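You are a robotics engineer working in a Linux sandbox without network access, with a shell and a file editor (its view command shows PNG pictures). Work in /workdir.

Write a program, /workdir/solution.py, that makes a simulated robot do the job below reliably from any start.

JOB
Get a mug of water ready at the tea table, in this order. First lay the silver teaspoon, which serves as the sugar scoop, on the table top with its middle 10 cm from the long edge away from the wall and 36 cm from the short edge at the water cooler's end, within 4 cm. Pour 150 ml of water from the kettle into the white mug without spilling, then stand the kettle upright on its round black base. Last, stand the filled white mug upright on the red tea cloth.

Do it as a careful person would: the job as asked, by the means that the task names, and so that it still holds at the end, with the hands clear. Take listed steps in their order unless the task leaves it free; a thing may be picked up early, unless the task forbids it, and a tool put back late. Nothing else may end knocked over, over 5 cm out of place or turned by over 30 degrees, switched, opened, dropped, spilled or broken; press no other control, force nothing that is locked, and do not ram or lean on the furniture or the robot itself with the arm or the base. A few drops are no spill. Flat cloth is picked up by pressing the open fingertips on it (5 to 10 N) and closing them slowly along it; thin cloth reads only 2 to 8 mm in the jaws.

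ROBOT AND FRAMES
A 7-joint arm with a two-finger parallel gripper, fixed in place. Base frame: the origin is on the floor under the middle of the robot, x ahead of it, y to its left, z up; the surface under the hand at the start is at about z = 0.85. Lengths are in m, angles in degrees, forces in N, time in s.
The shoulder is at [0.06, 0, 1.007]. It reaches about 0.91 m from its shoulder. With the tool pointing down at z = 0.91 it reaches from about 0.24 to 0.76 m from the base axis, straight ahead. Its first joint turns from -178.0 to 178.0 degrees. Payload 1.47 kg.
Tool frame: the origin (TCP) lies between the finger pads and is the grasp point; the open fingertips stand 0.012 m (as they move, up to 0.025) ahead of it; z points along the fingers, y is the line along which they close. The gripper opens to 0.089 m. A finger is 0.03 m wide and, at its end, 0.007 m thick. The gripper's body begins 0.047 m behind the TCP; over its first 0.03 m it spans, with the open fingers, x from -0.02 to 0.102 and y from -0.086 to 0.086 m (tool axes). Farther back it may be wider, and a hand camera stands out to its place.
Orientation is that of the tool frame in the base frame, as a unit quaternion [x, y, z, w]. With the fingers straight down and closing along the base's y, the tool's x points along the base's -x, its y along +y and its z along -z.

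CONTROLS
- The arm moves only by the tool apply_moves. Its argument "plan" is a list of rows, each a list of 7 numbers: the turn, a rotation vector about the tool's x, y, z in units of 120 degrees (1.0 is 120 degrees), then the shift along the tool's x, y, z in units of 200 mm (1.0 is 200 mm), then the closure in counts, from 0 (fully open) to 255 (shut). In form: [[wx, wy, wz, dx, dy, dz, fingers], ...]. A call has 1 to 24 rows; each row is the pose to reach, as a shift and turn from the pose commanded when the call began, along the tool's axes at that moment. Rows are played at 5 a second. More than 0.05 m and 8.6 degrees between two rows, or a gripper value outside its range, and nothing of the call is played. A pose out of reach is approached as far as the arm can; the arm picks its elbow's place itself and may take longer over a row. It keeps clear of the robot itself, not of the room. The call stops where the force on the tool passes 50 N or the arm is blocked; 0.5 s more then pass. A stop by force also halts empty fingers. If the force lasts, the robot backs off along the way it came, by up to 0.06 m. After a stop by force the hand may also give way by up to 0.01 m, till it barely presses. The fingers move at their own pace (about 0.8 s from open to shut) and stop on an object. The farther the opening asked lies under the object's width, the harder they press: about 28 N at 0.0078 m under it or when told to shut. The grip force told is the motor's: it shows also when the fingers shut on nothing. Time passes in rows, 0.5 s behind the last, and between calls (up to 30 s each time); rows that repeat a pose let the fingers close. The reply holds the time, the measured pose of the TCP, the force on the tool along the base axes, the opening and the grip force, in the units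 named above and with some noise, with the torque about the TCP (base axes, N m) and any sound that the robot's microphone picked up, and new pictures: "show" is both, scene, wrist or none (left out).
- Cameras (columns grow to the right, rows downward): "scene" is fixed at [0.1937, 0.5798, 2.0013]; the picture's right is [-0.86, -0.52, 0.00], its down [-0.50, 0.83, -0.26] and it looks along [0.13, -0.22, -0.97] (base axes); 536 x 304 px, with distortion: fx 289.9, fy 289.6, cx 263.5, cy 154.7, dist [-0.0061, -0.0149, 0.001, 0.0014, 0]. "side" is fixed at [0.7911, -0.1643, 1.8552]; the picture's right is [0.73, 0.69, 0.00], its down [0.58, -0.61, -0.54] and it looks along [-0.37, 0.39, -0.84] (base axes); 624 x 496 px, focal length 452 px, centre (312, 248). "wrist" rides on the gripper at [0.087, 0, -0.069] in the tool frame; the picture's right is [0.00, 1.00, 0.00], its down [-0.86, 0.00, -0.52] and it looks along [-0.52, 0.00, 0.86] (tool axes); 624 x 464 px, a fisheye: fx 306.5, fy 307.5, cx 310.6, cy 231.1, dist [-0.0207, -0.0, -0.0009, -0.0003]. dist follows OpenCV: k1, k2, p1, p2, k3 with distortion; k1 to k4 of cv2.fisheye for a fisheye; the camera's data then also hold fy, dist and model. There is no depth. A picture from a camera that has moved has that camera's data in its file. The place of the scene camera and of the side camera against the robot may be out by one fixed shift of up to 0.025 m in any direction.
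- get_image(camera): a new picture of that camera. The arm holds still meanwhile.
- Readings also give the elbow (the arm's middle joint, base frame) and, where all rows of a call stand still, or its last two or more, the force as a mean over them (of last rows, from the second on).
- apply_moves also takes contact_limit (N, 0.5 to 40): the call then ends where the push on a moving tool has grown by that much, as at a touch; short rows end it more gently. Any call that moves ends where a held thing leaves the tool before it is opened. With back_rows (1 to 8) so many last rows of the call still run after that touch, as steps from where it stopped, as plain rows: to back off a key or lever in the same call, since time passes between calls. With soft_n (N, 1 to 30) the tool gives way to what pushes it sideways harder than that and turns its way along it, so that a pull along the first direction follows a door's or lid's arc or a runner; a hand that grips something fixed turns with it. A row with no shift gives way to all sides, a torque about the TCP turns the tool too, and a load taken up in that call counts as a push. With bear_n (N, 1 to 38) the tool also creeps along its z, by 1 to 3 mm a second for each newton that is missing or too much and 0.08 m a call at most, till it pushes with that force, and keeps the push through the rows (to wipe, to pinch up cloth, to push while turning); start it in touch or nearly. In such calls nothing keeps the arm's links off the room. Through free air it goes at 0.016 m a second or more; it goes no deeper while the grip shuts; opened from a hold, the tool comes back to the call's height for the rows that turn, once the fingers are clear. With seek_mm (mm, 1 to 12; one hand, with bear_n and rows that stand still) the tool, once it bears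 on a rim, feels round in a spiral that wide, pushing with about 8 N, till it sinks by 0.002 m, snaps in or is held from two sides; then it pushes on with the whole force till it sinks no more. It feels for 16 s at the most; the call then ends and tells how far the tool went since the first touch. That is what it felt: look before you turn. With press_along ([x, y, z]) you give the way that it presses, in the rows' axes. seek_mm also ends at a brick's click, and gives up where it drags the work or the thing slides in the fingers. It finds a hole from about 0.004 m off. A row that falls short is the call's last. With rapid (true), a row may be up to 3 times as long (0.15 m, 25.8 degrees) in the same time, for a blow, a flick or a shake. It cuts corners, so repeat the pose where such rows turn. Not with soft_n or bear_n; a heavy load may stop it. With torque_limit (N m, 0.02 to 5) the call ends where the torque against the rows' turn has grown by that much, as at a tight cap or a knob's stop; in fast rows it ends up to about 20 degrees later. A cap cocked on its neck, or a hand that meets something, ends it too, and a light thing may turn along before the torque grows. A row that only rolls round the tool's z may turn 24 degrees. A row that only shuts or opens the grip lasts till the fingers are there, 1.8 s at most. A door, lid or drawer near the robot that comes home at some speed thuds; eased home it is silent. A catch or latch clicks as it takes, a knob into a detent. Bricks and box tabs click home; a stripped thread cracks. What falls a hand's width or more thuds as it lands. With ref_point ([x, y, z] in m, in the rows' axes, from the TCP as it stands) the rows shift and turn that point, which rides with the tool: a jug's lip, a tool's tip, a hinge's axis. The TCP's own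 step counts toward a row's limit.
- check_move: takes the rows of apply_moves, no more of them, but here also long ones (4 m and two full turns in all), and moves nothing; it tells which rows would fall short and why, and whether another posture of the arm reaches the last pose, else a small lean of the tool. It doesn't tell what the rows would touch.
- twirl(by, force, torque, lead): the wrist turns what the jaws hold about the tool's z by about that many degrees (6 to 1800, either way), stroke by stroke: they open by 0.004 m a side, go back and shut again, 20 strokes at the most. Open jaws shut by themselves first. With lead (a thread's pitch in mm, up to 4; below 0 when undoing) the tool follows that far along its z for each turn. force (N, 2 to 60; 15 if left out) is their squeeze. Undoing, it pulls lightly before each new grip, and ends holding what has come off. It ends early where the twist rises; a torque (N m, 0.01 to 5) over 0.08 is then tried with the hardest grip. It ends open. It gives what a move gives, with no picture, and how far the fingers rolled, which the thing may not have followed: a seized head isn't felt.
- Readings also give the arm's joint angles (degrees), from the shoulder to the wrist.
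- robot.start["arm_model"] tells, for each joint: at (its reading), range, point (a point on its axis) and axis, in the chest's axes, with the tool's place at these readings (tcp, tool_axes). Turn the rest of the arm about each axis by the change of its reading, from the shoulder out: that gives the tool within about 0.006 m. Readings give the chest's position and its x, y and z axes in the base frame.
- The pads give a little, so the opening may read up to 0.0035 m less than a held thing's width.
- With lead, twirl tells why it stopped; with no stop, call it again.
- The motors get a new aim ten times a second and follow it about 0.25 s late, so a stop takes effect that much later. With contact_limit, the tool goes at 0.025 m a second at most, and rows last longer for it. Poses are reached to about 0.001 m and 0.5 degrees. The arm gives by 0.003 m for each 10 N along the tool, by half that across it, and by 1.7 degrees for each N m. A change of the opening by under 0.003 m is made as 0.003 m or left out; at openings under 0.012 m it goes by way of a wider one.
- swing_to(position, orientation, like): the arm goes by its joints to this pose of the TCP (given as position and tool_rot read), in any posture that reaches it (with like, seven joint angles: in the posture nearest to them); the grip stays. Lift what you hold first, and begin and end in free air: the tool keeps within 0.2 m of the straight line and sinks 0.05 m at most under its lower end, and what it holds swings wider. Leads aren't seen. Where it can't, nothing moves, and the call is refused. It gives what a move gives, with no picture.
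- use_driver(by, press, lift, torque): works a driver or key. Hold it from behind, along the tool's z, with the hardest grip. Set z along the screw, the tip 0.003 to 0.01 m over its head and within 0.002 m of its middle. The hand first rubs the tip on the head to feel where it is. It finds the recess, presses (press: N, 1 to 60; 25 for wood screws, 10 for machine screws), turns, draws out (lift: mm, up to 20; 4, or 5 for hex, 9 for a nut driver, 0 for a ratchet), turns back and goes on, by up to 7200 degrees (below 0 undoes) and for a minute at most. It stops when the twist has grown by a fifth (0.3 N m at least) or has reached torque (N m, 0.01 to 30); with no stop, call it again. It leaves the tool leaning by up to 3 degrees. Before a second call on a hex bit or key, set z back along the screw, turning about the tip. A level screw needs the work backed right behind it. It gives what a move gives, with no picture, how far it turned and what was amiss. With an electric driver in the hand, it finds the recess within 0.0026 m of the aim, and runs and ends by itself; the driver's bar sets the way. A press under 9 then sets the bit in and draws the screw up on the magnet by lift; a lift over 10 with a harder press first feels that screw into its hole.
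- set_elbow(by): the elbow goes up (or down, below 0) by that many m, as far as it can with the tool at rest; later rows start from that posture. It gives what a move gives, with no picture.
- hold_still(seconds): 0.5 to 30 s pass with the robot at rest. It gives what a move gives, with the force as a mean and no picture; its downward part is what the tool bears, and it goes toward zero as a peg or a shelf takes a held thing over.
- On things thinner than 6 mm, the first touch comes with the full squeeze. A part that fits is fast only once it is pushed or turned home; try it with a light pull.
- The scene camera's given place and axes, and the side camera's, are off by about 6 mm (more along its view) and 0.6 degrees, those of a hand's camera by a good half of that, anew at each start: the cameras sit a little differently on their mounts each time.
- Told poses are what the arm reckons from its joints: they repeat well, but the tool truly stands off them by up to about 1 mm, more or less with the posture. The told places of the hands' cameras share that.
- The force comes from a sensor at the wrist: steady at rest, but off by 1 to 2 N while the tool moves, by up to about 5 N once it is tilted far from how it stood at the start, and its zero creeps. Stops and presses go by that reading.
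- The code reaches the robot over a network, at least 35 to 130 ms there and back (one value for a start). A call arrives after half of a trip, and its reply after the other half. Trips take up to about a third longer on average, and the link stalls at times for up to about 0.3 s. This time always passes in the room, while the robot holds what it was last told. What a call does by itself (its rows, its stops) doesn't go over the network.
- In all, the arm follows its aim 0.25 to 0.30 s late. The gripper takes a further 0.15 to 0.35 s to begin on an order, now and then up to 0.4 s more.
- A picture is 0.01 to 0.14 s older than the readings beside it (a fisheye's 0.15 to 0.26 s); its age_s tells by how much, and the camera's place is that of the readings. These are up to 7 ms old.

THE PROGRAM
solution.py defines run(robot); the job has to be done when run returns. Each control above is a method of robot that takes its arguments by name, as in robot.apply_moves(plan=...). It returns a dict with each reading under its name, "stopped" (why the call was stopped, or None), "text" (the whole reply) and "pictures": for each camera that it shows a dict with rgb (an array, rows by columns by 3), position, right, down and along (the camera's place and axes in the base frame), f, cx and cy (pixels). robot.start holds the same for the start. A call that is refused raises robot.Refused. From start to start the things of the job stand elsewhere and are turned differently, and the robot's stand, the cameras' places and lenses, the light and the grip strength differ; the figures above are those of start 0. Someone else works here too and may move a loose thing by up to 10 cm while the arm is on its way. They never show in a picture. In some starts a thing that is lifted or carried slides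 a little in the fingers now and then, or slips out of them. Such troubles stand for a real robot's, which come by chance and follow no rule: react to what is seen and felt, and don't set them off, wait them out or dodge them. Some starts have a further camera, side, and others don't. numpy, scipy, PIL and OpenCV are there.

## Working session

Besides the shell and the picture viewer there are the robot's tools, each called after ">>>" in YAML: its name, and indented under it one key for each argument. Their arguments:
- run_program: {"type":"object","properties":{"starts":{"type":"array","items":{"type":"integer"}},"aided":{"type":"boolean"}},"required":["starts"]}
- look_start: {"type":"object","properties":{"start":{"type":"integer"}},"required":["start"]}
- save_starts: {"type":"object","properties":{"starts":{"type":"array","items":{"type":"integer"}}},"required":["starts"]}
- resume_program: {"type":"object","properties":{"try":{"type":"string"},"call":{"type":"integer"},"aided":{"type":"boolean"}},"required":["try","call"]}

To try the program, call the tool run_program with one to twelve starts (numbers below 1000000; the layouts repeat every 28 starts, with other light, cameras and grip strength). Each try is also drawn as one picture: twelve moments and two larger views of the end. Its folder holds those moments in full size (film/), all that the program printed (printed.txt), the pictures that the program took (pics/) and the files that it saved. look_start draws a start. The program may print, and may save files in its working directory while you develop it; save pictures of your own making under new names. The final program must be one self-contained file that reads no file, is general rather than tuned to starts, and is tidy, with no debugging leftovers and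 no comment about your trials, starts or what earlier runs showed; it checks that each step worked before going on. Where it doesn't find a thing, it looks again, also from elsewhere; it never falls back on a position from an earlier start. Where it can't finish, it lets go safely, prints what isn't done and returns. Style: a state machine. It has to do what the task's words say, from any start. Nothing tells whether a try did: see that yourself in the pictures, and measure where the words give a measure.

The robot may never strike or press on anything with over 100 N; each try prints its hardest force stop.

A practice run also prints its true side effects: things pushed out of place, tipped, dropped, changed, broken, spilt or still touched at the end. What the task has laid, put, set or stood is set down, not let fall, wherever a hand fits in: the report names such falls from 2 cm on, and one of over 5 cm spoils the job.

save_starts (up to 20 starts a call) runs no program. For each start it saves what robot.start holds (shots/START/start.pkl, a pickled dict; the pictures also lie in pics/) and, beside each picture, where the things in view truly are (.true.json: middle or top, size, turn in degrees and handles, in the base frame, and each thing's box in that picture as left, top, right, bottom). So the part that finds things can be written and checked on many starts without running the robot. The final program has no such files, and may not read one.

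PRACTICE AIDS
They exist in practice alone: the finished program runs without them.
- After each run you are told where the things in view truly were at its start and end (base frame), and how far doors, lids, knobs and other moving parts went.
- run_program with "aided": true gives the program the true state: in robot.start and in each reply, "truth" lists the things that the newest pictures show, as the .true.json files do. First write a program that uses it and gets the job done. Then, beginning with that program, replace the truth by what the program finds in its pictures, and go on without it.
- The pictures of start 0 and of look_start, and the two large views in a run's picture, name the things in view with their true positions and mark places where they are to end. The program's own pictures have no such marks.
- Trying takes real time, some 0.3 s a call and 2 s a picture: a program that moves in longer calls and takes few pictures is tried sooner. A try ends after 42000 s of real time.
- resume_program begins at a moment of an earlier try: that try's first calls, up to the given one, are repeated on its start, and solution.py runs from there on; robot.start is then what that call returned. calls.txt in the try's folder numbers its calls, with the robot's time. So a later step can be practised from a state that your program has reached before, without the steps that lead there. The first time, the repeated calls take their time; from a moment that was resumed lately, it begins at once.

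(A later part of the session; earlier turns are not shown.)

```bash
cd /workdir; cat src/b_a_views.py src/b_b_shapes.py
```

```text
# ---------------------------------------------------------------------------------------------
# Pictures, and the two ways of reading them: probing for colours and fitting outlines
# ---------------------------------------------------------------------------------------------

def ramp(value, low, high):
    return np.clip((value - low) / (high - low), 0, 1)


def blur(image, sigma):
    return cv2.GaussianBlur(image, (0, 0), sigma)


def read(image, pixels):
    """The image's values at these pixels, interpolated."""
    return map_coordinates(image, [pixels[..., 1], pixels[..., 0]], order=1, mode="nearest")


class View:
    """A picture with its camera. mount is how the camera truly stands off its told place."""

    def __init__(self, picture, mount=Pose()):
        u, _, v = np.linalg.svd(np.column_stack([picture[k] for k in ("right", "down", "along")]))
        self.pose = Pose(picture["position"], u @ v) @ mount
        self.focal = np.array([picture["f"], picture.get("fy", picture["f"])])
        self.centre = np.array([picture["cx"], picture["cy"]])
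        self.fisheye = picture.get("model") == "fisheye"
        self.dist = picture.get("dist", np.zeros(5))
        self.rgb = blur(np.asarray(picture["rgb"], np.float32), 0.6)
        self.usable = np.zeros(self.rgb.shape[:2], np.uint8)
        self.usable[3:-3, 3:-3] = 1
        if self.fisheye:
            rows, columns = np.indices(self.usable.shape)
            self.usable[np.hypot(columns - self.centre[0], rows - self.centre[1]) > 312] = 0
        self.balance(np.percentile(self.rgb.mean(2), 80))

    def balance(self, table_colour):
        """Works out the cues, from colours scaled so that the table top reads as 1."""
        tone = self.rgb / np.float32(table_colour)
        red, green, blue = np.moveaxis(tone, 2, 0)
        grey, top = tone.mean(2), tone.max(2) + 0.1
        chroma = (tone.max(2) - tone.min(2)) / top
        detail = np.abs(grey - blur(grey, 2))
        self.cues = {
            "grey": grey,
            "dark": ramp(top, 0.65, 0.45),
            "red": ramp((red - np.maximum(green, blue)) / top, 0.36, 0.5),
            "tan": ramp((green - blue) / top, 0.1, 0.2) * ramp((red - green) / top, 0.08, 0.16),
            "vivid": ramp((np.maximum(green, blue) - red) / top, 0.25, 0.42),
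            "plain": ramp(chroma, 0.09, 0.03) * ramp(np.abs(grey - 1), 0.35, 0.15),
            "busy": ramp(blur(detail, 1), 0.01, 0.08)}

    def project(self, points):
        x, y, z = np.moveaxis((points - self.pose.p) @ self.pose.R, -1, 0)
        k = self.dist
        if self.fisheye:
            r = np.hypot(x, y) + 1e-9
            angle = np.arctan2(r, z)
            scale = angle * np.polyval([k[3], k[2], k[1], k[0], 1], np.minimum(angle, 1.4) ** 2) / r
            flat = [x * scale, y * scale]
        else:
            x, y = x / np.maximum(z, 1e-3), y / np.maximum(z, 1e-3)
            r2 = np.minimum(x * x + y * y, 2)
            scale = np.polyval([k[4], k[1], k[0], 1], r2)
            flat = [x * scale + 2 * k[2] * x * y + k[3] * (r2 + 2 * x * x),
                    y * scale + 2 * k[3] * x * y + k[2] * (r2 + 2 * y * y)]
        return np.stack(flat, -1) * self.focal + self.centre

    def sees(self, pixels):
        limits = np.array(self.usable.shape[::-1]) - 1
        column, row = np.moveaxis(np.clip(pixels + 0.5, 0, limits).astype(int), -1, 0)
        return self.usable[row, column] > 0

    def without(self, *bodies):
        """This view, less what these convex bodies cover. Each is given as points."""
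        view = copy.copy(self)
        view.usable = self.usable.copy()
        for points in bodies:
            hull = cv2.convexHull(np.clip(self.project(points), -5000, 5000).astype(np.int32))
            cv2.fillConvexPoly(view.usable, hull, 0)
        return view

    def edges(self, pose, outline, reach):
        """Looks for the picture's edges within reach pixels of a thing's outline.

        Gives the outline's points in view, the normals there, the edges' places along these
        normals and how clear each edge is.
        """
        points, tangents, outward, signs = outline(pose.inverse() @ self.pose.p)
        pixels, ahead, out = (self.project(pose @ (points + 1e-4 * d))
                              for d in (0, tangents, outward))
        normals = unit((ahead - pixels) @ [[0, 1], [-1, 0]])
        normals *= np.sign(np.sum(normals * (out - pixels), 1))[:, None]
        seen = self.sees(pixels + 2 * normals) & self.sees(pixels - 2 * normals)
        points, pixels, normals, signs = points[seen], pixels[seen], normals[seen], signs[seen]
        offsets = np.arange(-reach - 1.5, reach + 1.6, 0.5)
        profiles = read(self.cues["grey"], pixels[:, None] + offsets[:, None] * normals[:, None])
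        rise = (profiles[:, 4:] - profiles[:, :-4]) / (profiles[:, 4:] + profiles[:, :-4] + 0.4)
        rise, offsets = np.where(signs[:, None], signs[:, None] * rise, np.abs(rise)), offsets[2:-2]
        peaks = (rise[:, 1:-1] >= rise[:, :-2]) & (rise[:, 1:-1] > rise[:, 2:])
        appeal = peaks * np.sqrt(np.maximum(rise[:, 1:-1], 0)) / (1 + (offsets[1:-1] / reach) ** 2)
        best, each = appeal.argmax(1) + 1, np.arange(len(points))
        before, peak, after = (rise[each, best + i] for i in (-1, 0, 1))
        fine = np.clip(0.25 * (after - before) / np.maximum(2 * peak - before - after, 1e-6), -1, 1)
        clarity = ramp(peak, 0.008, 0.04) * peaks.any(1)
        return points, normals, np.sum(pixels * normals, 1) + offsets[best] + fine, clarity


def fit(views, outline, pose, spread, reaches, frame=None):
    """Moves a thing till its outline lies on the pictures' edges.

    spread tells how far it may be off: three shifts and three turns, in frame or else in its
    own. Gives its pose and the share of its outline that is borne out.
    """
    frame, spread = frame or pose, np.array(spread)
    within = frame.inverse() @ pose

    def moved(x):
        return frame @ Pose(x[:3] * spread[:3], turn(x[3:] * spread[3:])) @ within

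    def misses(x):
        at = moved(x)
        return np.concatenate([np.sum(view.project(at @ points) * normals, 1) - places
                               for view, (points, normals, places, _) in zip(views, found)])

    x = np.zeros(6)
    for reach in reaches:
        found = [view.edges(moved(x), outline, reach) for view in views]
        clarity = np.concatenate([edges[3] for edges in found])
        if len(clarity) < 12:
            return pose, 0.0
        for _ in range(4):
            miss = misses(x)
            slopes = np.column_stack([(misses(x + 0.01 * step) - miss) / 0.01 for step in np.eye(6)])
            weighted = slopes.T * clarity / (1 + (3 * miss / reach) ** 2) ** 2
            x = x - np.linalg.solve(weighted @ slopes + 4 * np.eye(6), weighted @ miss + 4 * x)
    return moved(x), np.mean((np.abs(misses(x)) < 1.5) & (clarity > 0.2))


def probe(views, cue, points, least=0.4):
    """The cue's mean over each set of points (sets, points, 3), for each view that shows it."""
    means = []
    for view in views:
        pixels = view.project(points)
        seen = view.sees(pixels)
        mean = np.sum(read(view.cues[cue], pixels) * seen, -1) / np.maximum(seen.sum(-1), 1)
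        means.append(np.ma.masked_where(seen.mean(-1) < least, mean))
    return np.ma.array(means)


def spread_over(places, yaws, points):
    """The points of a thing for each of its places and yaws."""
    return places[:, None] + points @ turn(np.outer(yaws, UP)).transpose(0, 2, 1)


# ---------------------------------------------------------------------------------------------
# Outlines. Each gives, for an eye in the thing's frame, the points that the eye sees on it, the
# outline's way there, the way outward, and whether outside is brighter (1), darker (-1) or either.
# ---------------------------------------------------------------------------------------------

def joined(*parts):
    return tuple(np.concatenate(column) for column in zip(*parts))


def kept(part, keep):
    return tuple(column[keep] for column in part)


def line(start, end, outward, sign, count):
    return (np.linspace(start, end, count), np.tile(unit(np.subtract(end, start)), (count, 1)),
            np.tile(outward, (count, 1)), np.full(count, sign))


def circle(radius, z, sign, count):
    outward = ring(1, 0, count)
    return radius * outward + z * UP, np.cross(UP, outward), outward, np.full(count, sign)


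def fingers_outline(eye):
    lines = (((-0.014, 0.0444, -0.022), (-0.014, 0.0444, 0.006), (-1, -1, 0), 12),
             ((-0.010, 0.0444, 0.0096), (0.010, 0.0444, 0.0096), (0, -1, 1), 12),
             ((0.016, 0.0475, 0.0088), (0.016, 0.0505, 0.0088), (1, 0, 1), 6),
             ((0.016, 0.0512, 0.007), (0.016, 0.0512, -0.003), (0, 1, 0), 8),
             ((0.009, 0.0675, -0.0394), (0.009, 0.0745, -0.0467), (0, 1, 1), 8))
    return joined(*(line(*(np.array(a[:3]) * [1, side, 1]), 1, a[3])
                    for a in lines for side in (-1, 1)))


def table_outline(eye):
    corners = np.array([[-1, -1, 0], [1, -1, 0], [1, 1, 0], [-1, 1, 0]]) * [*TABLE_HALF, 0]
    sides = zip(corners, np.roll(corners, -1, 0), (40, 24, 20, 24))
    return joined(*(line(a + 0.03 * (b - a), b - 0.03 * (b - a), unit(a + b), -1, count)
                    for a, b, count in sides))


def base_outline(eye):
    rim, foot = circle(BB[0], BB[1], 1, 48), circle(BB[2], BB[3], 1, 48)
    return joined(kept(rim, np.sum(rim[2] * (eye - rim[0]), 1) < 0),
                  kept(foot, np.sum(foot[2] * (eye - foot[0]), 1) > 0))


def mug_outline(eye):
    return joined(circle(MM[0], MM[1], 1, 32), circle(MM[2], MM[3], -1, 32))


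def spoon_outline(eye):
    rim, _, outward, signs = circle(1, 0, 0, 20)
    bowl = (rim * [0.0215, 0.014, 0] + [0.0485, 0, 0.013],
            unit(np.cross(UP, outward) * [0.0215, 0.014, 0]), outward, signs)
    return joined(bowl, *(line((-0.064, side * 0.0045, 0.006), (0.02, side * 0.002, 0.01),
                               (0, side, 0), 0, 16) for side in (-1, 1)))


def handle_line(count):
    """Points along the middle of the kettle's handle, and its way there."""
    lengths = np.r_[0, np.cumsum(np.linalg.norm(np.diff(HANDLE_KNOTS, axis=0), axis=1))]
    curve, at = PchipInterpolator(lengths, HANDLE_KNOTS), np.linspace(0, lengths[-1], count)
    return curve(at), unit(curve(at, 1))


def kettle_outline(eye):
    middle, way = handle_line(36)
    across, signs = unit(np.cross(way, middle - eye)), np.ones(len(middle))
    handle = [(middle + side * HANDLE_R * across, way, side * across, signs) for side in (-1, 1)]
    _, way, outward, signs = (column[..., ::-1] for column in circle(1, 0, 1, 24))
    collar = (COLLAR_AT + COLLAR_R * outward, way, np.tile([-1, 0, 0], (24, 1)), signs)
    lid = circle(LID_EDGE[0], LID_EDGE[1], 1, 60)
    parts = joined(*handle, kept(collar, outward @ unit(eye - COLLAR_AT) > 0.4),
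                   kept(lid, np.abs(lid[2][:, 0]) < 0.9), circle(FOOT[0], FOOT[1], 1, 32))
    sight = parts[0][:, None] + np.linspace(0.015, 0.2, 16)[:, None] * unit(eye - parts[0])[:, None]
    radius = np.interp(sight[..., 2], [0, LID_H, LID_H + 0.008, LID_H + 0.014],
                       [KETTLE_R - 0.003, LID_R - 0.002, 0.05, 0], right=0)
    return kept(parts, np.all(np.hypot(sight[..., 0], sight[..., 1]) >= radius, 1))


def find_mount(picture, tool):
    """How the hand camera stands off its told place, from where it sees the open fingers."""
    view = View(picture)
    seen, share = fit([view], fingers_outline, tool, [0.004] * 3 + [0.006] * 3,
                      (24, 12, 6, 3, 2), view.pose)
    return view.pose.inverse() @ tool @ seen.inverse() @ view.pose, share
```

```bash
cd /workdir; cat src/c_plan.py
```

```text
# ---------------------------------------------------------------------------------------------
# Reach and clearance
# ---------------------------------------------------------------------------------------------

class Kinematics:
    """The arm as a chain of turning joints, worked out for many postures at once."""

    def __init__(self, start):
        model, chest = start["arm_model"], np.array(start["chest position"])
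        self.home = np.radians(model["at"])
        self.range = np.radians(model["range"])
        self.range[3, 0] = 25 * DEG
        self.points = np.array(model["point"]) + chest
        self.axes = unit(model["axis"])
        self.cross = np.cross(np.eye(3)[None], self.axes[:, None])
        self.tool = Pose(np.array(model["tcp"]) + chest, np.array(model["tool_axes"]).T)
        self.shoulder = self.points[0]

    def forward(self, q):
        """The tool's places and orientations, and the joints' points and axes."""
        R, p = np.tile(np.eye(3), (len(q), 1, 1)), np.zeros((len(q), 3))
        points, directions = [], []
        for j, angle in enumerate((q - self.home).T[:, :, None, None]):
            points.append(p + R @ self.points[j])
            directions.append(R @ self.axes[j])
            k = self.cross[j]
            R = R @ (np.eye(3) + np.sin(angle) * k + (1 - np.cos(angle)) * (k @ k))
            p = points[-1] - R @ self.points[j]
        return p + R @ self.tool.p, R @ self.tool.R, np.stack(points, 1), np.stack(directions, 1)

    def solve(self, q, places, turns, rounds, lift=0.0):
        """Postures near q for these tool poses, how far they miss, and their joints' points.

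        Like the robot, it moves the joints as little as it can. With lift, the elbow rises.
        """
        for _ in range(rounds):
            p, R, points, directions = self.forward(q)
            error = np.hstack([places - p, 0.3 * turn_of(turns @ R.transpose(0, 2, 1))])
            J_t = np.concatenate([np.cross(directions, p[:, None] - points), 0.3 * directions], 2)
            J = J_t.transpose(0, 2, 1)
            inverse = J_t @ np.linalg.inv(J @ J_t + 2e-4 * np.eye(6))
            ease = (-lift * q * [0, 0, 1, 0, 0, 0, 0])[..., None]
            step = (inverse @ (error[..., None] - J @ ease) + ease)[..., 0]
            q = q + step / np.maximum(1, np.abs(step).max(1, keepdims=True) / 0.4)
            if not lift:
                q = np.clip(q, *self.range.T)
        return q, np.linalg.norm(error, axis=1), points

    def postures(self, poses):
        """Elbow-up postures for these tool poses."""
        places, turns = np.array([a.p for a in poses]), np.array([a.R for a in poses])
        wrists = places - 0.2 * turns[:, :, 2] - self.shoulder
        q = np.tile(np.radians([0, -5, 0, 105, 0, 70, 0]), (len(poses), 1))
        q[:, 0] = np.arctan2(wrists[:, 1], wrists[:, 0])
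        left = Rotation.from_matrix(self.forward(q)[1].transpose(0, 2, 1) @ turns).as_quat()
        q[:, 6] = wrap(2 * np.arctan2(left[:, 2], left[:, 3]))
        q = self.solve(q, places, turns, 24, lift=0.2)[0]
        q[:, 6] = wrap(q[:, 6])
        return q

    def slack(self, q):
        """How far each posture is from a joint's limit and from the stretched arm."""
        return np.minimum(q - self.range[:, 0], self.range[:, 1] - q).min(1)


def fingertip(opening):
    """How far the fingertips stand ahead of the TCP."""
    return 0.025 - 0.013 * (opening / FULL_OPENING) ** 2


def hand_balls(opening):
    """The hand with its camera and the wrist as balls (x, y, z, radius) in the tool's frame."""
    half, tip = opening / 2, fingertip(opening)
    balls = [(*CAMERA_AT, 0.024), (0.068, 0, -0.10, 0.012), (0.048, 0, -0.125, 0.014)]
    balls += [(0, 0, z, 0.045) for z in (-0.17, -0.21, -0.25)]
    for side in (-1, 1):
        balls += [(x, side * (half + 0.005), tip - back, 0.007)
                  for x in (-0.009, 0.009) for back in (0.007, 0.022, 0.037)]
        balls += [(0, side * (half + 0.022), tip - 0.055, 0.018),
                  (0, side * (0.6 * half + 0.036), -0.062, 0.016)]
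        balls += [(0, side * y, z, r) for y, z, r in
                  ((0.026, -0.07, 0.025), (0.022, -0.10, 0.032), (0.014, -0.13, 0.038))]
    return np.array(balls)


def balls_of(points, radius):
    return np.column_stack([points, np.full(len(points), radius)])


def placed(pose, balls):
    return np.column_stack([pose @ balls[:, :3], balls[:, 3]])


KETTLE_HANDLE = balls_of([(x, 0, z) for x, z in (
    (0.07, 0.178), (0.09, 0.177), (0.11, 0.17), (0.119, 0.15), (0.12, 0.13), (0.121, 0.11),
    (0.122, 0.09), (0.123, 0.07), (0.12, 0.05), (0.10, 0.045))], 0.014)
KETTLE_FITTINGS = np.array([
    (-0.072, 0, 0.188, 0.011), (-0.06, 0, 0.172, 0.012), (-0.016, 0, 0.214, 0.014),
    (0.044, -0.076, 0.022, 0.009), (0.055, -0.095, 0.025, 0.016)])
KETTLE_SHELL = np.vstack([KETTLE_HANDLE, KETTLE_FITTINGS] + [
    balls_of(ring(r, z, count), 0) for r, z, count in
    ((0.04, 0, 6), (KETTLE_R, 0, 20), (0.076, 0.05, 14), (0.071, 0.10, 14), (0.065, 0.15, 14),
     (0.06, 0.204, 12))])
MUG_HANDLE = np.array([(0.052, 0, 0.076, 0.01), (0.066, 0, 0.056, 0.013), (0.052, 0, 0.034, 0.01)])
MUG_SHELL = np.vstack([MUG_HANDLE] + [balls_of(ring(MUG_R, z, 14), 0) for z in (0, 0.05, MUG_H)])
SPOON_SHELL = np.array([(x, 0, 0.008, 0.006) for x in np.arange(-0.066, 0.02, 0.014)]
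                       + [(0.038, 0, 0.008, 0.014), (0.056, 0, 0.01, 0.014)])
NO_LOAD = np.zeros((0, 4))


class Obstacles:
    """The room and the things in it. The parts named in without are left out."""

    def __init__(self, world, without=()):
        self.to_table = world.table.inverse()
        self.top = "table" not in without
        self.wall = WALL_Y
        if world.base is not None:
            self.wall = max(WALL_Y, (self.to_table @ world.base.p)[1] + BASE_R)
        self.cones, balls = [], [NO_LOAD]
        shapes = {"kettle": (KETTLE_R + 0.002, LID_R + 0.002, 0.206, KETTLE_FITTINGS),
                  "mug": (MUG_R, MUG_R, MUG_H, MUG_HANDLE),
                  "base": (BASE_R, BASE_R, BASE_H, NO_LOAD)}
        for name, (foot, head, height, extras) in shapes.items():
            pose = getattr(world, name)
            if pose is not None and name not in without:
                self.cones.append((pose.p, foot, head, height))
                balls.append(placed(pose, extras))
        for pose, is_mug in world.others:
            radius, height = (MUG_R, MUG_H) if is_mug else (JAR_R, JAR_H)
            self.cones.append((pose.p, radius, radius, height))
            balls.append(placed(pose, MUG_HANDLE if is_mug else NO_LOAD))
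        if world.kettle is not None and "kettle" not in without:
            balls.append(placed(world.kettle, KETTLE_HANDLE))
        if world.spoon is not None and "spoon" not in without:
            balls.append(placed(world.spoon, SPOON_SHELL))
        self.balls = np.vstack(balls)

    def clearance(self, centres, radii):
        """The least gap between balls (..., n, 3) and the obstacles."""
        x, y, z = np.moveaxis(self.to_table @ centres, -1, 0)
        gap = np.min([self.wall - y, corner_gap(BOARD_Y - y, BOARD_Z - z),
                      corner_gap(x - COOLER_X, COOLER_Y - y)], 0)
        if self.top:
            gap = np.minimum(gap, 2 * corner_gap(z, -TABLE_HALF[1] - y) - radii)
        for foot_at, foot, head, height in self.cones:
            dx, dy, dz = np.moveaxis(centres - foot_at, -1, 0)
            radius = foot + (head - foot) * np.clip(dz / height, 0, 1)
            gap = np.minimum(gap, corner_gap(np.hypot(dx, dy) - radius, dz - height))
        square = (centres ** 2).sum(-1)
        for ball in self.balls:
            away = np.sqrt(np.abs(square - 2 * centres @ ball[:3] + ball[:3] @ ball[:3]))
            gap = np.minimum(gap, away - ball[3])
        return (gap - radii).min(-1)


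def corner_gap(a, b):
    """The signed distance to the region where both a and b are below zero."""
    return np.where((a > 0) & (b > 0), np.hypot(a, b), np.maximum(a, b))


# ---------------------------------------------------------------------------------------------
# Choosing moves
# ---------------------------------------------------------------------------------------------

SPOON_OPENING, LOOP_OPENING, PINCH_OPENING = 0.028, 0.046, 0.05
LOW_CARRY, HIGH_CARRY = 0.04, 0.13
LOOP_APPROACH = 0.075
LIP_BEHIND, LIP_ABOVE = 0.020, 0.018
STEEPEST_POUR = 92 * DEG
LEAST_ROOM = 0.008

Choice = namedtuple("Choice", "merit room posture plan")
NO_CHOICE = Choice(-np.inf, -np.inf, None, None)


def best_of(rooms, costs, postures, plans, enough=0.035):
    """The plan with most room, less its cost. Room beyond enough earns nothing."""
    merits = np.where(rooms > LEAST_ROOM, np.minimum(rooms, enough) - costs, -np.inf)
    i = int(np.argmax(merits))
    return Choice(merits[i], rooms[i], postures[i], plans[i]) if merits[i] > -np.inf else NO_CHOICE


def loop_grip(side, slope):
    """The tool in the kettle's frame when it takes the handle's bar from one side."""
    R = axes([0, -side * np.cos(slope), -np.sin(slope)], UP)
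    return Pose([0.119, 0, 0.138], turn([0, -3 * DEG, 0]) @ R)


def down_grip(at, lean, way):
    """A grip from above, closing along y, leaning toward x, with the camera at x times way."""
    return Pose(at, axes([-np.sin(lean), 0, -np.cos(lean)], [way, 0, 0]))


class Pouring(namedtuple("Pouring", "mug yaw carry")):
    """A way to pour: with the kettle's handle toward yaw and its foot at first carry high."""

    def pose(self, tilt):
        """The kettle at this tilt, with its lip as low over the mug as its foot allows."""
        R = turn(UP * self.yaw) @ turn([0, -tilt, 0])
        foot = np.interp(tilt, [20 * DEG, 65 * DEG], [self.carry, 0.03])
        height = max(MUG_H + LIP_ABOVE, LIP[2] * np.cos(tilt) + foot)
        behind = np.interp(tilt, [0, 40 * DEG], [0.075, LIP_BEHIND])
        return Pose(self.mug.p + behind * heading(self.yaw) + height * UP - R @ LIP, R)

    def path(self, first, last, steps=10):
        return [self.pose(tilt) for tilt in np.linspace(first, last, steps + 1)]


def carrying(start, end, spin, height, bow):
    """An upright thing's way at this height from above start to above end, bowed sideways."""
    first, last = start.at_height(TABLE_Z + height), end.at_height(TABLE_Z + height)
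    aside = np.cross(UP, unit(last.p - first.p))
    return [first] + [a.shifted(bow * np.sin(np.pi * (i + 1) / 14) * aside)
                      for i, a in enumerate(between(first, last, 14, spin))]


class Planner:
    def __init__(self, kinematics, world):
        self.kin, self.world = kinematics, world

    def rate(self, paths, opening, obstacles, posture=None, load=NO_LOAD):
        """For tool paths of equal length: the room that each leaves, and its last posture.

        A path that comes near the end of the arm's reach counts as leaving little room.
        """
        places = np.array([[a.p for a in path] for path in paths])
        turns = np.array([[a.R for a in path] for path in paths])
        q = (self.kin.postures([path[0] for path in paths]) if posture is None
             else np.broadcast_to(posture, (len(paths), 7)))
        balls = np.vstack([hand_balls(opening), load])
        radii = np.r_[balls[:, 3], 0.055, 0.055, 0.06]
        rooms = np.full(len(paths), np.inf)
        for p, R in zip(places.swapaxes(0, 1), turns.swapaxes(0, 1)):
            q, miss, joints = self.kin.solve(q, p, R, 5)
            wrist, elbow = joints[:, 5:6], joints[:, 3:4]
            forearm = wrist + np.array([0, 0.3, 0.6])[:, None] * (elbow - wrist)
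            centres = np.hstack([p[:, None] + balls[:, :3] @ R.transpose(0, 2, 1), forearm])
            own = np.linalg.norm((centres[:, :-3] - self.kin.shoulder)[..., :2], axis=-1).min(1)
            rooms = np.min([rooms, obstacles.clearance(centres, radii), own - 0.14,
                            np.where(miss < 0.003, 0.009 + 0.03 * self.kin.slack(q), -1)], 0)
        return rooms, q

    def way_to(self, start, posture, goal, opening, obstacles, load=NO_LOAD):
        """A free path of the tool to goal: straight if that leaves room, else over a high point."""
        end = self.kin.postures([goal])[0]
        inward = unit((self.kin.shoulder - (start.p + goal.p) / 2) * [1, 1, 0])
        paths, costs = [], []
        for level, pull, extra in itertools.product((None, 0.22, 0.30, 0.38), (0, 0.1), (0, 1)):
            spin = twist(start, goal)
            spin -= extra * np.copysign(2 * np.pi, spin)
            ends = [a if level is None else a.at_height(max(a.p[2], TABLE_Z + level))
                    for a in (start, goal)]
            across = [a.shifted(pull * inward * np.sin(np.pi * (i + 1) / 20))
                      for i, a in enumerate(between(*ends, 20, spin))]
            paths.append(between(start, ends[0], 4) + across + between(ends[1], goal, 4))
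            costs.append(0.01 * (level or 0) + 0.02 * pull + 0.001 * abs(spin))
        rooms, q = self.rate(paths, opening, obstacles, posture, load)
        costs = np.array(costs) + 0.1 * (np.abs(q[:, 6] - end[6]) > np.pi)
        return best_of(rooms, costs, q, paths, enough=0.03)

    def view(self, target, distances, slopes, azimuths, posture, count=1):
        """Tool poses from which the hand camera looks at target, the handiest first."""
        poses, costs = [], []
        for (i, distance), (j, slope), azimuth in itertools.product(
                enumerate(distances), enumerate(slopes), azimuths):
            ahead, pitch = heading(azimuth), slope - CAMERA_TILT
            R = axes(ahead * np.cos(pitch) - UP * np.sin(pitch), ahead + UP)
            along = ahead * np.cos(slope) - UP * np.sin(slope)
            poses.append(Pose(target - distance * along - R @ CAMERA_AT, R))
            costs.append(0.004 * (i + j))
        rooms, q = self.rate([[a] for a in poses], FULL_OPENING, Obstacles(self.world))
        merits = np.minimum(rooms, 0.05) - costs - 0.003 * np.abs(q - posture).max(1)
        return [poses[i] for i in np.argsort(-merits) if rooms[i] > 0.02][:count]

    def spoon_place(self, grip, world=None):
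        """Where and how turned to lay the spoon, held with this grip. The plan is its pose."""
        world = world or self.world
        offsets = np.vstack([[0, 0, 0], ring(0.011, 0, 6), ring(0.022, 0, 10)])
        places = [Pose(world.spoon_goal + offset, turn(UP * yaw))
                  for offset in offsets for yaw in np.arange(-180, 180, 15) * DEG]
        paths = [[(a @ grip).shifted(UP * h) for h in (0.12, 0.06, 0)] for a in places]
        load = placed(grip.inverse(), SPOON_SHELL)
        rooms, q = self.rate(paths, SPOON_OPENING, Obstacles(world, ("spoon", "table")), None, load)
        costs = [0.6 * np.linalg.norm(a.p - world.spoon_goal)
                 + 0.002 * abs(wrap(a.yaw - world.spoon.yaw)) for a in places]
        return best_of(rooms, np.array(costs), q, places, enough=0.025)

    def spoon_grip(self, world=None):
        """How to take the spoon so that it can be laid down. The plan is the grip."""
        world, best = world or self.world, NO_CHOICE
        obstacles = Obstacles(world, ("spoon", "table", "mug") if world.spoon_on_mug
                              else ("spoon", "table"))
        for lean, way in itertools.product(np.array([0, 14, -14]) * DEG, (-1, 1)):
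            tips = Pose([0, 0, 0.0005 + 0.015 * abs(np.sin(lean))], down_grip(UP, lean, way).R)
            grip = tips.backed(fingertip(0))
            path = [(world.spoon @ grip).backed(d) for d in (0.09, 0.04, 0)]
            (room,), _ = self.rate([path], SPOON_OPENING, obstacles)
            if room > LEAST_ROOM:
                place = self.spoon_place(grip, world)
                merit = min(place.merit, room) - 0.02 * abs(lean) - 0.001 * way
                if merit > best.merit:
                    best = Choice(merit, min(room, place.room), None, grip)
                if best.merit > 0.02:
                    break
        return best

    def pour(self, kettle, grip, posture, world=None):
        """From which side to pour with the kettle. The plan is (a Pouring, the kettle's way)."""
        world = world or self.world
        plans, paths, costs = [], [], []
        for spin, height in itertools.product(np.arange(-195, 196, 15) * DEG,
                                              (LOW_CARRY, HIGH_CARRY)):
            pouring = Pouring(world.mug, kettle.yaw + spin, height)
            way = carrying(kettle, pouring.pose(0), spin, height, 0)
            tilting = pouring.path(0, STEEPEST_POUR)
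            plans.append((pouring, way))
            paths.append([a @ grip for a in way + tilting + tilting[-3::-2]])
            costs.append(0.003 * abs(spin) + 0.12 * height)
        rooms, q = self.rate(paths, 0.024, Obstacles(world, ("kettle", "mug")), posture,
                             placed(grip.inverse(), KETTLE_SHELL))
        feet = np.array([[a @ KETTLE_SHELL[:, :3] for a in way] for _, way in plans])
        past_mug = Obstacles(world, ("kettle",)).clearance(feet, KETTLE_SHELL[:, 3]).min(1)
        return best_of(np.minimum(rooms, past_mug), np.array(costs), q, plans, enough=0.03)

    def seat(self, kettle, grip, posture, spot, world=None):
        """How to carry the kettle to above this spot and leave it there. The plan is its way."""
        world = world or self.world
        plans, paths, costs = [], [], []
        for spin, height, bow in itertools.product(np.arange(-210, 211, 15) * DEG,
                                                   (LOW_CARRY, HIGH_CARRY), (0, 0.05, -0.05)):
            seated = Pose(spot, turn(UP * (kettle.yaw + spin)))
            plans.append(carrying(kettle, seated, spin, height, bow))
            paths.append([a @ grip for a in plans[-1] + [seated]])
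            costs.append(0.003 * abs(spin) + 0.08 * height + 0.04 * abs(bow))
        obstacles = Obstacles(world, ("kettle", "base", "table"))
        rooms, q = self.rate(paths, LOOP_OPENING, obstacles, posture,
                             placed(grip.inverse(), KETTLE_SHELL))
        leave, _ = self.rate([[path[-1].backed(LOOP_APPROACH)] for path in paths],
                             LOOP_OPENING, obstacles, q)
        return best_of(np.minimum(rooms, leave), np.array(costs), q, plans, enough=0.03)

    def kettle_grip(self, to_pour, world=None):
        """How to take the kettle so that it can pour and reach its base. The plan is the grip."""
        world, best = world or self.world, NO_CHOICE
        for slope, side in itertools.product(np.array([7, 14, 25]) * DEG, (1, -1)):
            if side == 1 and best.room > 0.011:
                break
            grip = loop_grip(side, slope)
            taken = world.kettle @ grip
            path = [taken.backed(LOOP_APPROACH), taken, taken.shifted(UP * LOW_CARRY)]
            (room,), (q,) = self.rate([path], LOOP_OPENING, Obstacles(world, ("kettle",)))
            stages, kettle = [best_of(np.array([room]), 0, [q], [grip])], world.kettle
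            if to_pour and stages[-1].plan is not None:
                stages.append(self.pour(kettle, grip, q, world))
                kettle = stages[-1].plan and stages[-1].plan[1][-1]
            if stages[-1].plan is not None:
                stages.append(self.seat(kettle, grip, stages[-1].posture, world.seat, world))
            merits = [stage.merit for stage in stages]
            merit = min(merits) + np.mean(merits)
            if merit > best.merit:
                best = Choice(merit, min(stage.room for stage in stages), q, grip)
        return best

    def kettle_shift(self, spoon_to_lay):
        """How to slide the kettle, by the top of its handle, to where the job can be done.

        The plan is (the grip, the kettle's path).
        """
        world, start, best = self.world, self.world.kettle, NO_CHOICE
        things = Obstacles(world, ("kettle", "table"))
        steps = np.arange(-0.15, 0.151, 0.03)
        moves = sorted(itertools.product(steps, steps, np.arange(-180, 181, 30) * DEG),
                       key=lambda m: np.hypot(m[0], m[1]) + 0.04 * abs(m[2]))
        least = min(0.01, things.clearance(start @ KETTLE_SHELL[:, :3], KETTLE_SHELL[:, 3]) - 0.001)
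        grips = [down_grip([0.104, 0, 0.188], lean * DEG, way)
                 for lean, way in ((15, -1), (3, -1), (0, 1), (-20, 1), (-41, 1))]
        tried = []
        for dx, dy, spin in moves[1:]:
            end = Pose(start.p + world.table.R @ [dx, dy, 0], turn(UP * (start.yaw + spin)))
            if (np.any(np.abs((world.table.inverse() @ end.p)[:2]) > TABLE_HALF - KETTLE_R - 0.02)
                    or any(apart(end, a) < 0.05 and abs(wrap(end.yaw - a.yaw)) < 0.1 for a in tried)):
                continue
            gap = things.clearance(end @ KETTLE_SHELL[:, :3], KETTLE_SHELL[:, 3])
            crowding = np.linalg.norm(end @ KETTLE_SHELL[:, :3] - world.spoon_goal, axis=1).min()
            if gap < 0.025 or (spoon_to_lay and crowding < 0.085):
                continue
            halfway = Pose(end.p, start.R)
            for way in (between(start, end, 12, spin),
                        between(start, halfway, 4) + between(halfway, end, 8, spin)):
                shells = np.array([a @ KETTLE_SHELL[:, :3] for a in way])
                if things.clearance(shells, KETTLE_SHELL[:, 3]).min() > least:
                    break
            else:
                continue
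            tried.append(end)
            paths = [[(start @ g).backed(0.07)] + [a @ g for a in [start] + way]
                     + [(end @ g).backed(0.07)] for g in grips]
            rooms, q = self.rate(paths, PINCH_OPENING, things)
            pinch = best_of(rooms + 0.006, 0.001 * np.arange(len(grips)), q, grips)
            if pinch.plan is None:
                continue
            after = copy.copy(world)
            after.kettle = end
            room = pinch.room
            if spoon_to_lay:
                spoon = self.spoon_grip(after)
                if spoon.plan is None:
                    continue
                room = min(room, spoon.room)
                after.spoon = self.spoon_place(spoon.plan, after).plan
            room = min(room, self.kettle_grip(True, after).room)
            if room > max(best.room, LEAST_ROOM):
                best = Choice(room, room, None, (pinch.plan, way))
            if best.room > 0.016 or (best.plan is not None and len(tried) > 15):
                break
        return best

    def mug_grip(self):
        """How to take the mug round its body and carry it to the cloth. The plan is the grip."""
        world = self.world
        angles = np.array([0, 20, -20, 40, -40, 180, 160, -160, 140, -140]) * DEG
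        grips = [Pose(R=turn(UP * a)) @ down_grip(UP * (MUG_H - 0.022), 0, -1) for a in angles]
        paths = [[(world.mug @ g).backed(d) for d in (0.1, 0.05, 0)] for g in grips]
        rooms, q = self.rate(paths, FULL_OPENING, Obstacles(world, ("mug",)))
        rooms = np.minimum(rooms, [self.mug_place(g).room for g in grips])
        return best_of(rooms, 0.01 * np.abs(np.sin(angles)) + 0.002 * np.abs(q[:, 6]), q, grips)

    def mug_place(self, grip):
        """How turned to stand the held mug on the cloth. The plan is its pose."""
        world = self.world
        spins = np.arange(-90, 91, 15) * DEG
        places = [Pose(world.cloth.p + offset, turn(UP * (world.mug.yaw + spin)))
                  for offset in np.vstack([[0, 0, 0], ring(0.025, 0, 6)]) for spin in spins]
        rooms, q = self.rate([[(a @ grip).backed(d) for d in (0.08, 0)] for a in places],
                             FULL_OPENING, Obstacles(world, ("mug", "table")), None,
                             placed(grip.inverse(), MUG_SHELL))
        costs = [0.5 * apart(a, world.cloth) + 0.004 * abs(wrap(a.yaw - world.mug.yaw))
                 for a in places]
        return best_of(rooms, np.array(costs), q, places, enough=0.025)
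```

```bash
cd /workdir; cat src/d_arm.py src/e_job.py
```

```text
# ---------------------------------------------------------------------------------------------
# The arm
# ---------------------------------------------------------------------------------------------

Pace = namedtuple("Pace", "speed spin")
BRISK, GENTLE, SLOW = Pace(0.15, 26 * DEG), Pace(0.08, 16 * DEG), Pace(0.025, 6 * DEG)
ROW_TIME, MOST_ROWS = 0.2, 24


def pose_in(reply):
    return Pose(reply["position"], Rotation.from_quat(reply["tool_rot"]).as_matrix())


class Arm:
    """Turns tool paths into the robot's rows, and keeps the newest readings."""

    def __init__(self, robot):
        self.robot, self.reply = robot, robot.start
        self.opening = self.reply["opening"]

    @property
    def pose(self):
        return pose_in(self.reply)

    @property
    def posture(self):
        return np.radians(self.reply["joint angles"])

    @property
    def width(self):
        return self.reply["opening"]

    def play(self, poses, **options):
        """One call with a row for each pose. Tells why it stopped, if it did."""
        closure = int(np.clip(round(255 * (1 - self.opening / FULL_OPENING)), 0, 255))
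        steps = [self.pose.inverse() @ pose for pose in poses]
        plan = [[*(turn_of(a.R) / (120 * DEG)).tolist(), *(a.p / 0.2).tolist(), closure]
                for a in steps]
        self.reply = self.robot.apply_moves(plan=plan, **options)
        miss = poses[-1].inverse() @ self.pose
        strayed = np.linalg.norm(miss.p) > 0.015 or np.linalg.norm(turn_of(miss.R)) > 5 * DEG
        return self.reply["stopped"] or ("the tool is off its way" if strayed else None)

    def travel(self, path, pace, **options):
        """Follows a path, easing in and out of each call. Tells why it stopped, if it did."""
        poses, times = [self.pose], [0.0]
        for pose in path:
            step = poses[-1].inverse() @ pose
            need = max(np.linalg.norm(step.p) / pace.speed,
                       np.linalg.norm(turn_of(step.R)) / pace.spin)
            poses.append(pose)
            times.append(times[-1] + need + 1e-4)
        calls = int(np.ceil(times[-1] / (ROW_TIME * (MOST_ROWS - 1))))
        rows = max(2, int(np.ceil(times[-1] / calls / ROW_TIME)))
        part = np.append(np.arange(1, rows + 1) / rows, 1)
        turns = Slerp(times, Rotation.from_matrix([a.R for a in poses]))
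        for call in range(calls):
            at = np.minimum((call + part ** 2 * (3 - 2 * part)) / calls, 1) * times[-1]
            places = np.array([np.interp(at, times, x) for x in zip(*(a.p for a in poses))]).T
            stop = self.play([Pose(*a) for a in zip(places, turns(at).as_matrix())], **options)
            if stop:
                return stop
        return None

    def move(self, path, pace=BRISK, **options):
        stop = self.travel(path, pace, **options)
        if stop:
            raise Setback(f"a move was cut short ({stop})")

    def feel(self, goal, force, speed=0.012):
        """Creeps toward goal. True if the push on the tool grew by force on the way."""
        rows = np.linalg.norm(goal.p - self.pose.p) / (speed * ROW_TIME)
        steps = between(self.pose, goal, max(1, int(np.ceil(rows))))
        return any(self.play(steps[i:i + MOST_ROWS], contact_limit=force)
                   for i in range(0, len(steps), MOST_ROWS))

    def set_opening(self, opening):
        if abs(opening - self.opening) > 0.001:
            self.opening = opening
            self.play([self.pose] * 6)

    def raise_elbow(self):
        self.reply = self.robot.set_elbow(by=0.2)

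    def weigh(self, seconds):
        """The downward load on the tool. Its zero creeps, so only quick differences count."""
        self.reply = self.robot.hold_still(seconds=seconds)
        return -self.reply["mean force"][2]

    def picture(self, camera):
        return self.robot.get_image(camera=camera)["pictures"][camera]


# ---------------------------------------------------------------------------------------------
# The job
# ---------------------------------------------------------------------------------------------

class State(Enum):
    SURVEY = auto()
    MAKE_ROOM = auto()
    TAKE_SPOON = auto()
    LAY_SPOON = auto()
    TAKE_KETTLE = auto()
    POUR = auto()
    SEAT_KETTLE = auto()
    TAKE_MUG = auto()
    SET_MUG = auto()
    RECOVER = auto()
    GIVE_UP = auto()
    DONE = auto()


MOST_VISITS = {State.SURVEY: 24, State.RECOVER: 12}
WIDTHS = {"spoon": (0.003, 0.016), "kettle": (0.016, 0.032), "mug": (0.068, 0.084)}
RELEASES = {"spoon": SPOON_OPENING, "kettle": LOOP_OPENING, "mug": FULL_OPENING}


class Job:
    """One method for each state. Each does its step, checks it and names the next state."""

    def __init__(self, robot):
        self.arm, self.world = Arm(robot), World()
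        self.eyes = Eyes(self.arm, self.world)
        self.planner = Planner(Kinematics(robot.start), self.world)
        self.visits = Counter()
        self.held = self.grip = self.pouring = None
        self.poured = self.kettle_weight = self.empty_hand = 0.0

    def run(self):
        state = State.SURVEY
        while state is not State.DONE:
            self.visits[state] += 1
            if self.visits[state] > MOST_VISITS.get(state, 6):
                state = State.GIVE_UP
            try:
                state = getattr(self, state.name.lower())()
            except (Setback, self.arm.robot.Refused) as trouble:
                print(f"{state.name}: {trouble}")
                state = State.RECOVER

    def to_do(self):
        """The parts of the job that are still open, in their order, with their first states."""
        world = self.world
        parts = (("the teaspoon is not laid at its place", State.TAKE_SPOON, world.spoon_laid),
                 ("the water is not poured", State.TAKE_KETTLE, self.filled),
                 ("the kettle is not on its base", State.TAKE_KETTLE, world.kettle_seated),
                 ("the mug is not on the tea cloth", State.TAKE_MUG, world.mug_on_cloth))
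        return [(words, state) for words, state, done in parts if not done]

    @property
    def filled(self):
        return self.poured > WATER_ML - 8

    # Moves that the states share.

    def go_to(self, goal, without=(), load=NO_LOAD, pace=BRISK):
        arm = self.arm
        way = self.planner.way_to(arm.pose, arm.posture, goal, arm.width,
                                  Obstacles(self.world, without), load)
        if way.plan is None:
            raise Setback("there is no free way")
        arm.move(way.plan, pace)

    def take(self, name, grip, approach, without):
        """Goes to a thing, looks at it again from near by, and closes the fingers on it."""
        arm, world = self.arm, self.world
        arm.set_opening(RELEASES[name])
        self.go_to((getattr(world, name) @ grip).backed(approach), without)
        arm.raise_elbow()
        self.eyes.look_closely(name)
        taken = getattr(world, name) @ grip
        arm.move([taken.backed(approach)], GENTLE)
        if arm.feel(taken, 5, 0.024):
            arm.move([taken.backed(approach)], GENTLE)
            raise Setback(f"the hand met something on its way to the {name}")
        self.empty_hand = arm.weigh(1.5) if name != "spoon" else 0
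        arm.set_opening(0)
        self.held, self.grip = name, getattr(world, name).inverse() @ arm.pose
        self.check_grip()

    def check_grip(self):
        least, most = WIDTHS[self.held]
        if not least < self.arm.width < most:
            raise Setback(f"the {self.held} is not in the fingers")

    def carry(self, path, pace=GENTLE):
        """Moves the held thing along a path of its own poses."""
        self.arm.move([pose @ self.grip for pose in path], pace)
        self.check_grip()

    @property
    def carried(self):
        return self.arm.pose @ self.grip.inverse()

    def set_down(self, place, force):
        """Lowers the held thing till it is borne, lets go and draws the hand out."""
        arm = self.arm
        self.carry([place.shifted(UP * 0.012)], SLOW)
        if not arm.feel((place @ self.grip).shifted(UP * -0.012), force):
            raise Setback(f"nothing bears the {self.held}")
        setattr(self.world, self.held, self.carried.at_height(place.p[2]))
        self.let_go()

    def let_go(self):
        arm = self.arm
        arm.set_opening(RELEASES[self.held])
        back = LOOP_APPROACH if self.held == "kettle" else 0.09
        self.held = self.pouring = None
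        arm.move([arm.pose.backed(back)], GENTLE)

    # The states.

    def survey(self):
        world, arm = self.world, self.arm
        if world.table is None:
            self.eyes.find_table()
        cameras = []
        near_end = np.copysign(0.25, (world.table.inverse() @ arm.pose.p)[0])
        for x in (near_end, 0, -near_end):
            views = self.planner.view(world.table @ [x, -0.1, 0], (0.52, 0.48, 0.44),
                                      np.array([80, 74]) * DEG,
                                      [world.table.yaw + 90 * DEG - 1.2 * x], arm.posture)
            if views:
                self.go_to(views[0])
                arm.set_opening(FULL_OPENING)
                cameras.append(self.eyes.look())
        self.eyes.find_things(cameras)
        open_parts = self.to_do()
        if not open_parts:
            print(f"Done, with about {self.poured:.0f} ml of water in the mug.")
        return open_parts[0][1] if open_parts else State.DONE

    def make_room(self):
        world, arm = self.world, self.arm
        shift = self.planner.kettle_shift(not world.spoon_laid)
        if shift.plan is None:
            raise Setback("there is no room to work")
        grip, way = shift.plan
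        self.take("kettle", grip, 0.07, ())
        self.carry(way, SLOW)
        world.kettle = way[-1]
        self.let_go()
        return State.SURVEY

    def take_spoon(self):
        grip = self.planner.spoon_grip().plan
        if grip is None:
            return State.MAKE_ROOM
        self.take("spoon", grip, 0.09, ())
        self.carry([self.carried.shifted(UP * 0.035)])
        return State.LAY_SPOON

    def lay_spoon(self):
        place = self.planner.spoon_place(self.grip).plan
        if place is None:
            raise Setback("there is no room for the spoon")
        above = place.at_height(max(self.carried.p[2], TABLE_Z + 0.03))
        self.go_to(above @ self.grip, ("spoon",), placed(self.grip.inverse(), SPOON_SHELL), GENTLE)
        self.carry([place.shifted(UP * 0.03)])
        self.set_down(place, 2)
        return State.SURVEY

    def take_kettle(self):
        arm = self.arm
        grip = self.planner.kettle_grip(not self.filled).plan
        if grip is None:
            return State.MAKE_ROOM
        self.take("kettle", grip, LOOP_APPROACH, ())
        self.eyes.learn_grip(self.grip)
        self.carry([self.carried.shifted(UP * 0.025)], SLOW)
        self.kettle_weight = arm.weigh(2) - self.empty_hand
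        if self.kettle_weight < 4:
            raise Setback("the kettle did not come up")
        self.grip = self.eyes.kettle_grip(self.grip)
        return State.SEAT_KETTLE if self.filled else State.POUR

    def pour(self):
        arm = self.arm
        choice = self.planner.pour(self.world.kettle, self.grip, arm.posture)
        if choice.plan is None:
            raise Setback("there is no room to pour")
        pouring, way = choice.plan
        self.carry(way)
        self.eyes.look_at_mug()
        self.pouring = pouring
        print('kettle weight', self.kettle_weight)
        onset = (77 - (self.kettle_weight - 12.5) * ML_PER_N / 26) * DEG
        dry = onset - 4 * DEG
        for first, last in ((0, 45 * DEG), (45 * DEG, dry)):
            self.grip = self.eyes.kettle_grip(self.grip)
            self.carry(pouring.path(first, last))
        self.grip = self.eyes.kettle_grip(self.grip)
        self.carry([pouring.pose(dry)], SLOW)
        self.meter(dry)
        self.carry(pouring.path(dry, 0))
        self.pouring = None
        self.grip = self.eyes.kettle_grip(self.grip)
        return State.SEAT_KETTLE

    def meter(self, dry):
        arm, pouring = self.arm, self.pouring
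        full, tilt, poured, then = arm.weigh(2), dry, 0.0, arm.reply["time"]
        flow = 0.0
        while tilt < STEEPEST_POUR:
            coming = poured + 2.5 * flow
            tilt += np.clip((WATER_ML + 6 - coming) / 26, 0, 1.0) * DEG
            arm.play([pouring.pose(tilt) @ self.grip])
            now = (full - arm.weigh(0.5)) * ML_PER_N
            flow, poured, then = (now - poured) / (arm.reply["time"] - then), now, arm.reply["time"]
            print(f"t {then:.1f} tilt {tilt / DEG:.1f} poured {poured:.1f} flow {flow:.1f}")
            if poured + 0.8 * flow > WATER_ML:
                break
        arm.play([a @ self.grip for a in pouring.path(tilt, dry, 5)[1:]])
        for _ in range(3):
            self.poured = (full - arm.weigh(2)) * ML_PER_N
            print("poured", self.poured)

    def seat_kettle(self):
        self.eyes.look_at_base()
        self.stand_kettle(self.world.seat)
        return State.SURVEY

    def stand_kettle(self, spot):
        way = self.planner.seat(self.carried, self.grip, self.arm.posture, spot).plan
        if way is None:
            raise Setback("there is no way to stand the kettle down")
        self.carry(way)
        place = way[-1].at_height(spot[2])
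        self.carry([place.shifted(UP * 0.025)])
        self.grip = self.eyes.kettle_grip(self.grip)
        self.set_down(place, 0.7 * (self.kettle_weight - self.poured / ML_PER_N))

    def take_mug(self):
        grip = self.planner.mug_grip().plan
        if grip is None:
            raise Setback("there is no room to take the mug")
        self.take("mug", grip, 0.1, ())
        self.carry([self.carried.shifted(UP * 0.018)], SLOW)
        print("mug weight", self.arm.weigh(2) - self.empty_hand)
        return State.SET_MUG

    def set_mug(self):
        place = self.planner.mug_place(self.grip).plan
        if place is None:
            raise Setback("there is no room on the cloth")
        self.go_to(place.shifted(UP * 0.018) @ self.grip, ("mug", "table"),
                   placed(self.grip.inverse(), MUG_SHELL), GENTLE)
        self.eyes.look_at_cloth()
        self.set_down(place, 3)
        return State.SURVEY

    def recover(self):
        arm = self.arm
        if self.held and WIDTHS[self.held][0] < arm.width:
            if self.pouring:
                self.carry(self.pouring.path(self.carried.tilt, 0))
            if self.held == "kettle":
                self.stand_kettle(self.world.kettle.p)
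            else:
                arm.feel(arm.pose.shifted(UP * -0.15), 3)
        if self.held:
            self.let_go()
        return State.SURVEY

    def give_up(self):
        for words, _ in self.to_do():
            print(f"Not done: {words}.")
        return State.DONE


def run(robot):
    Job(robot).run()
```

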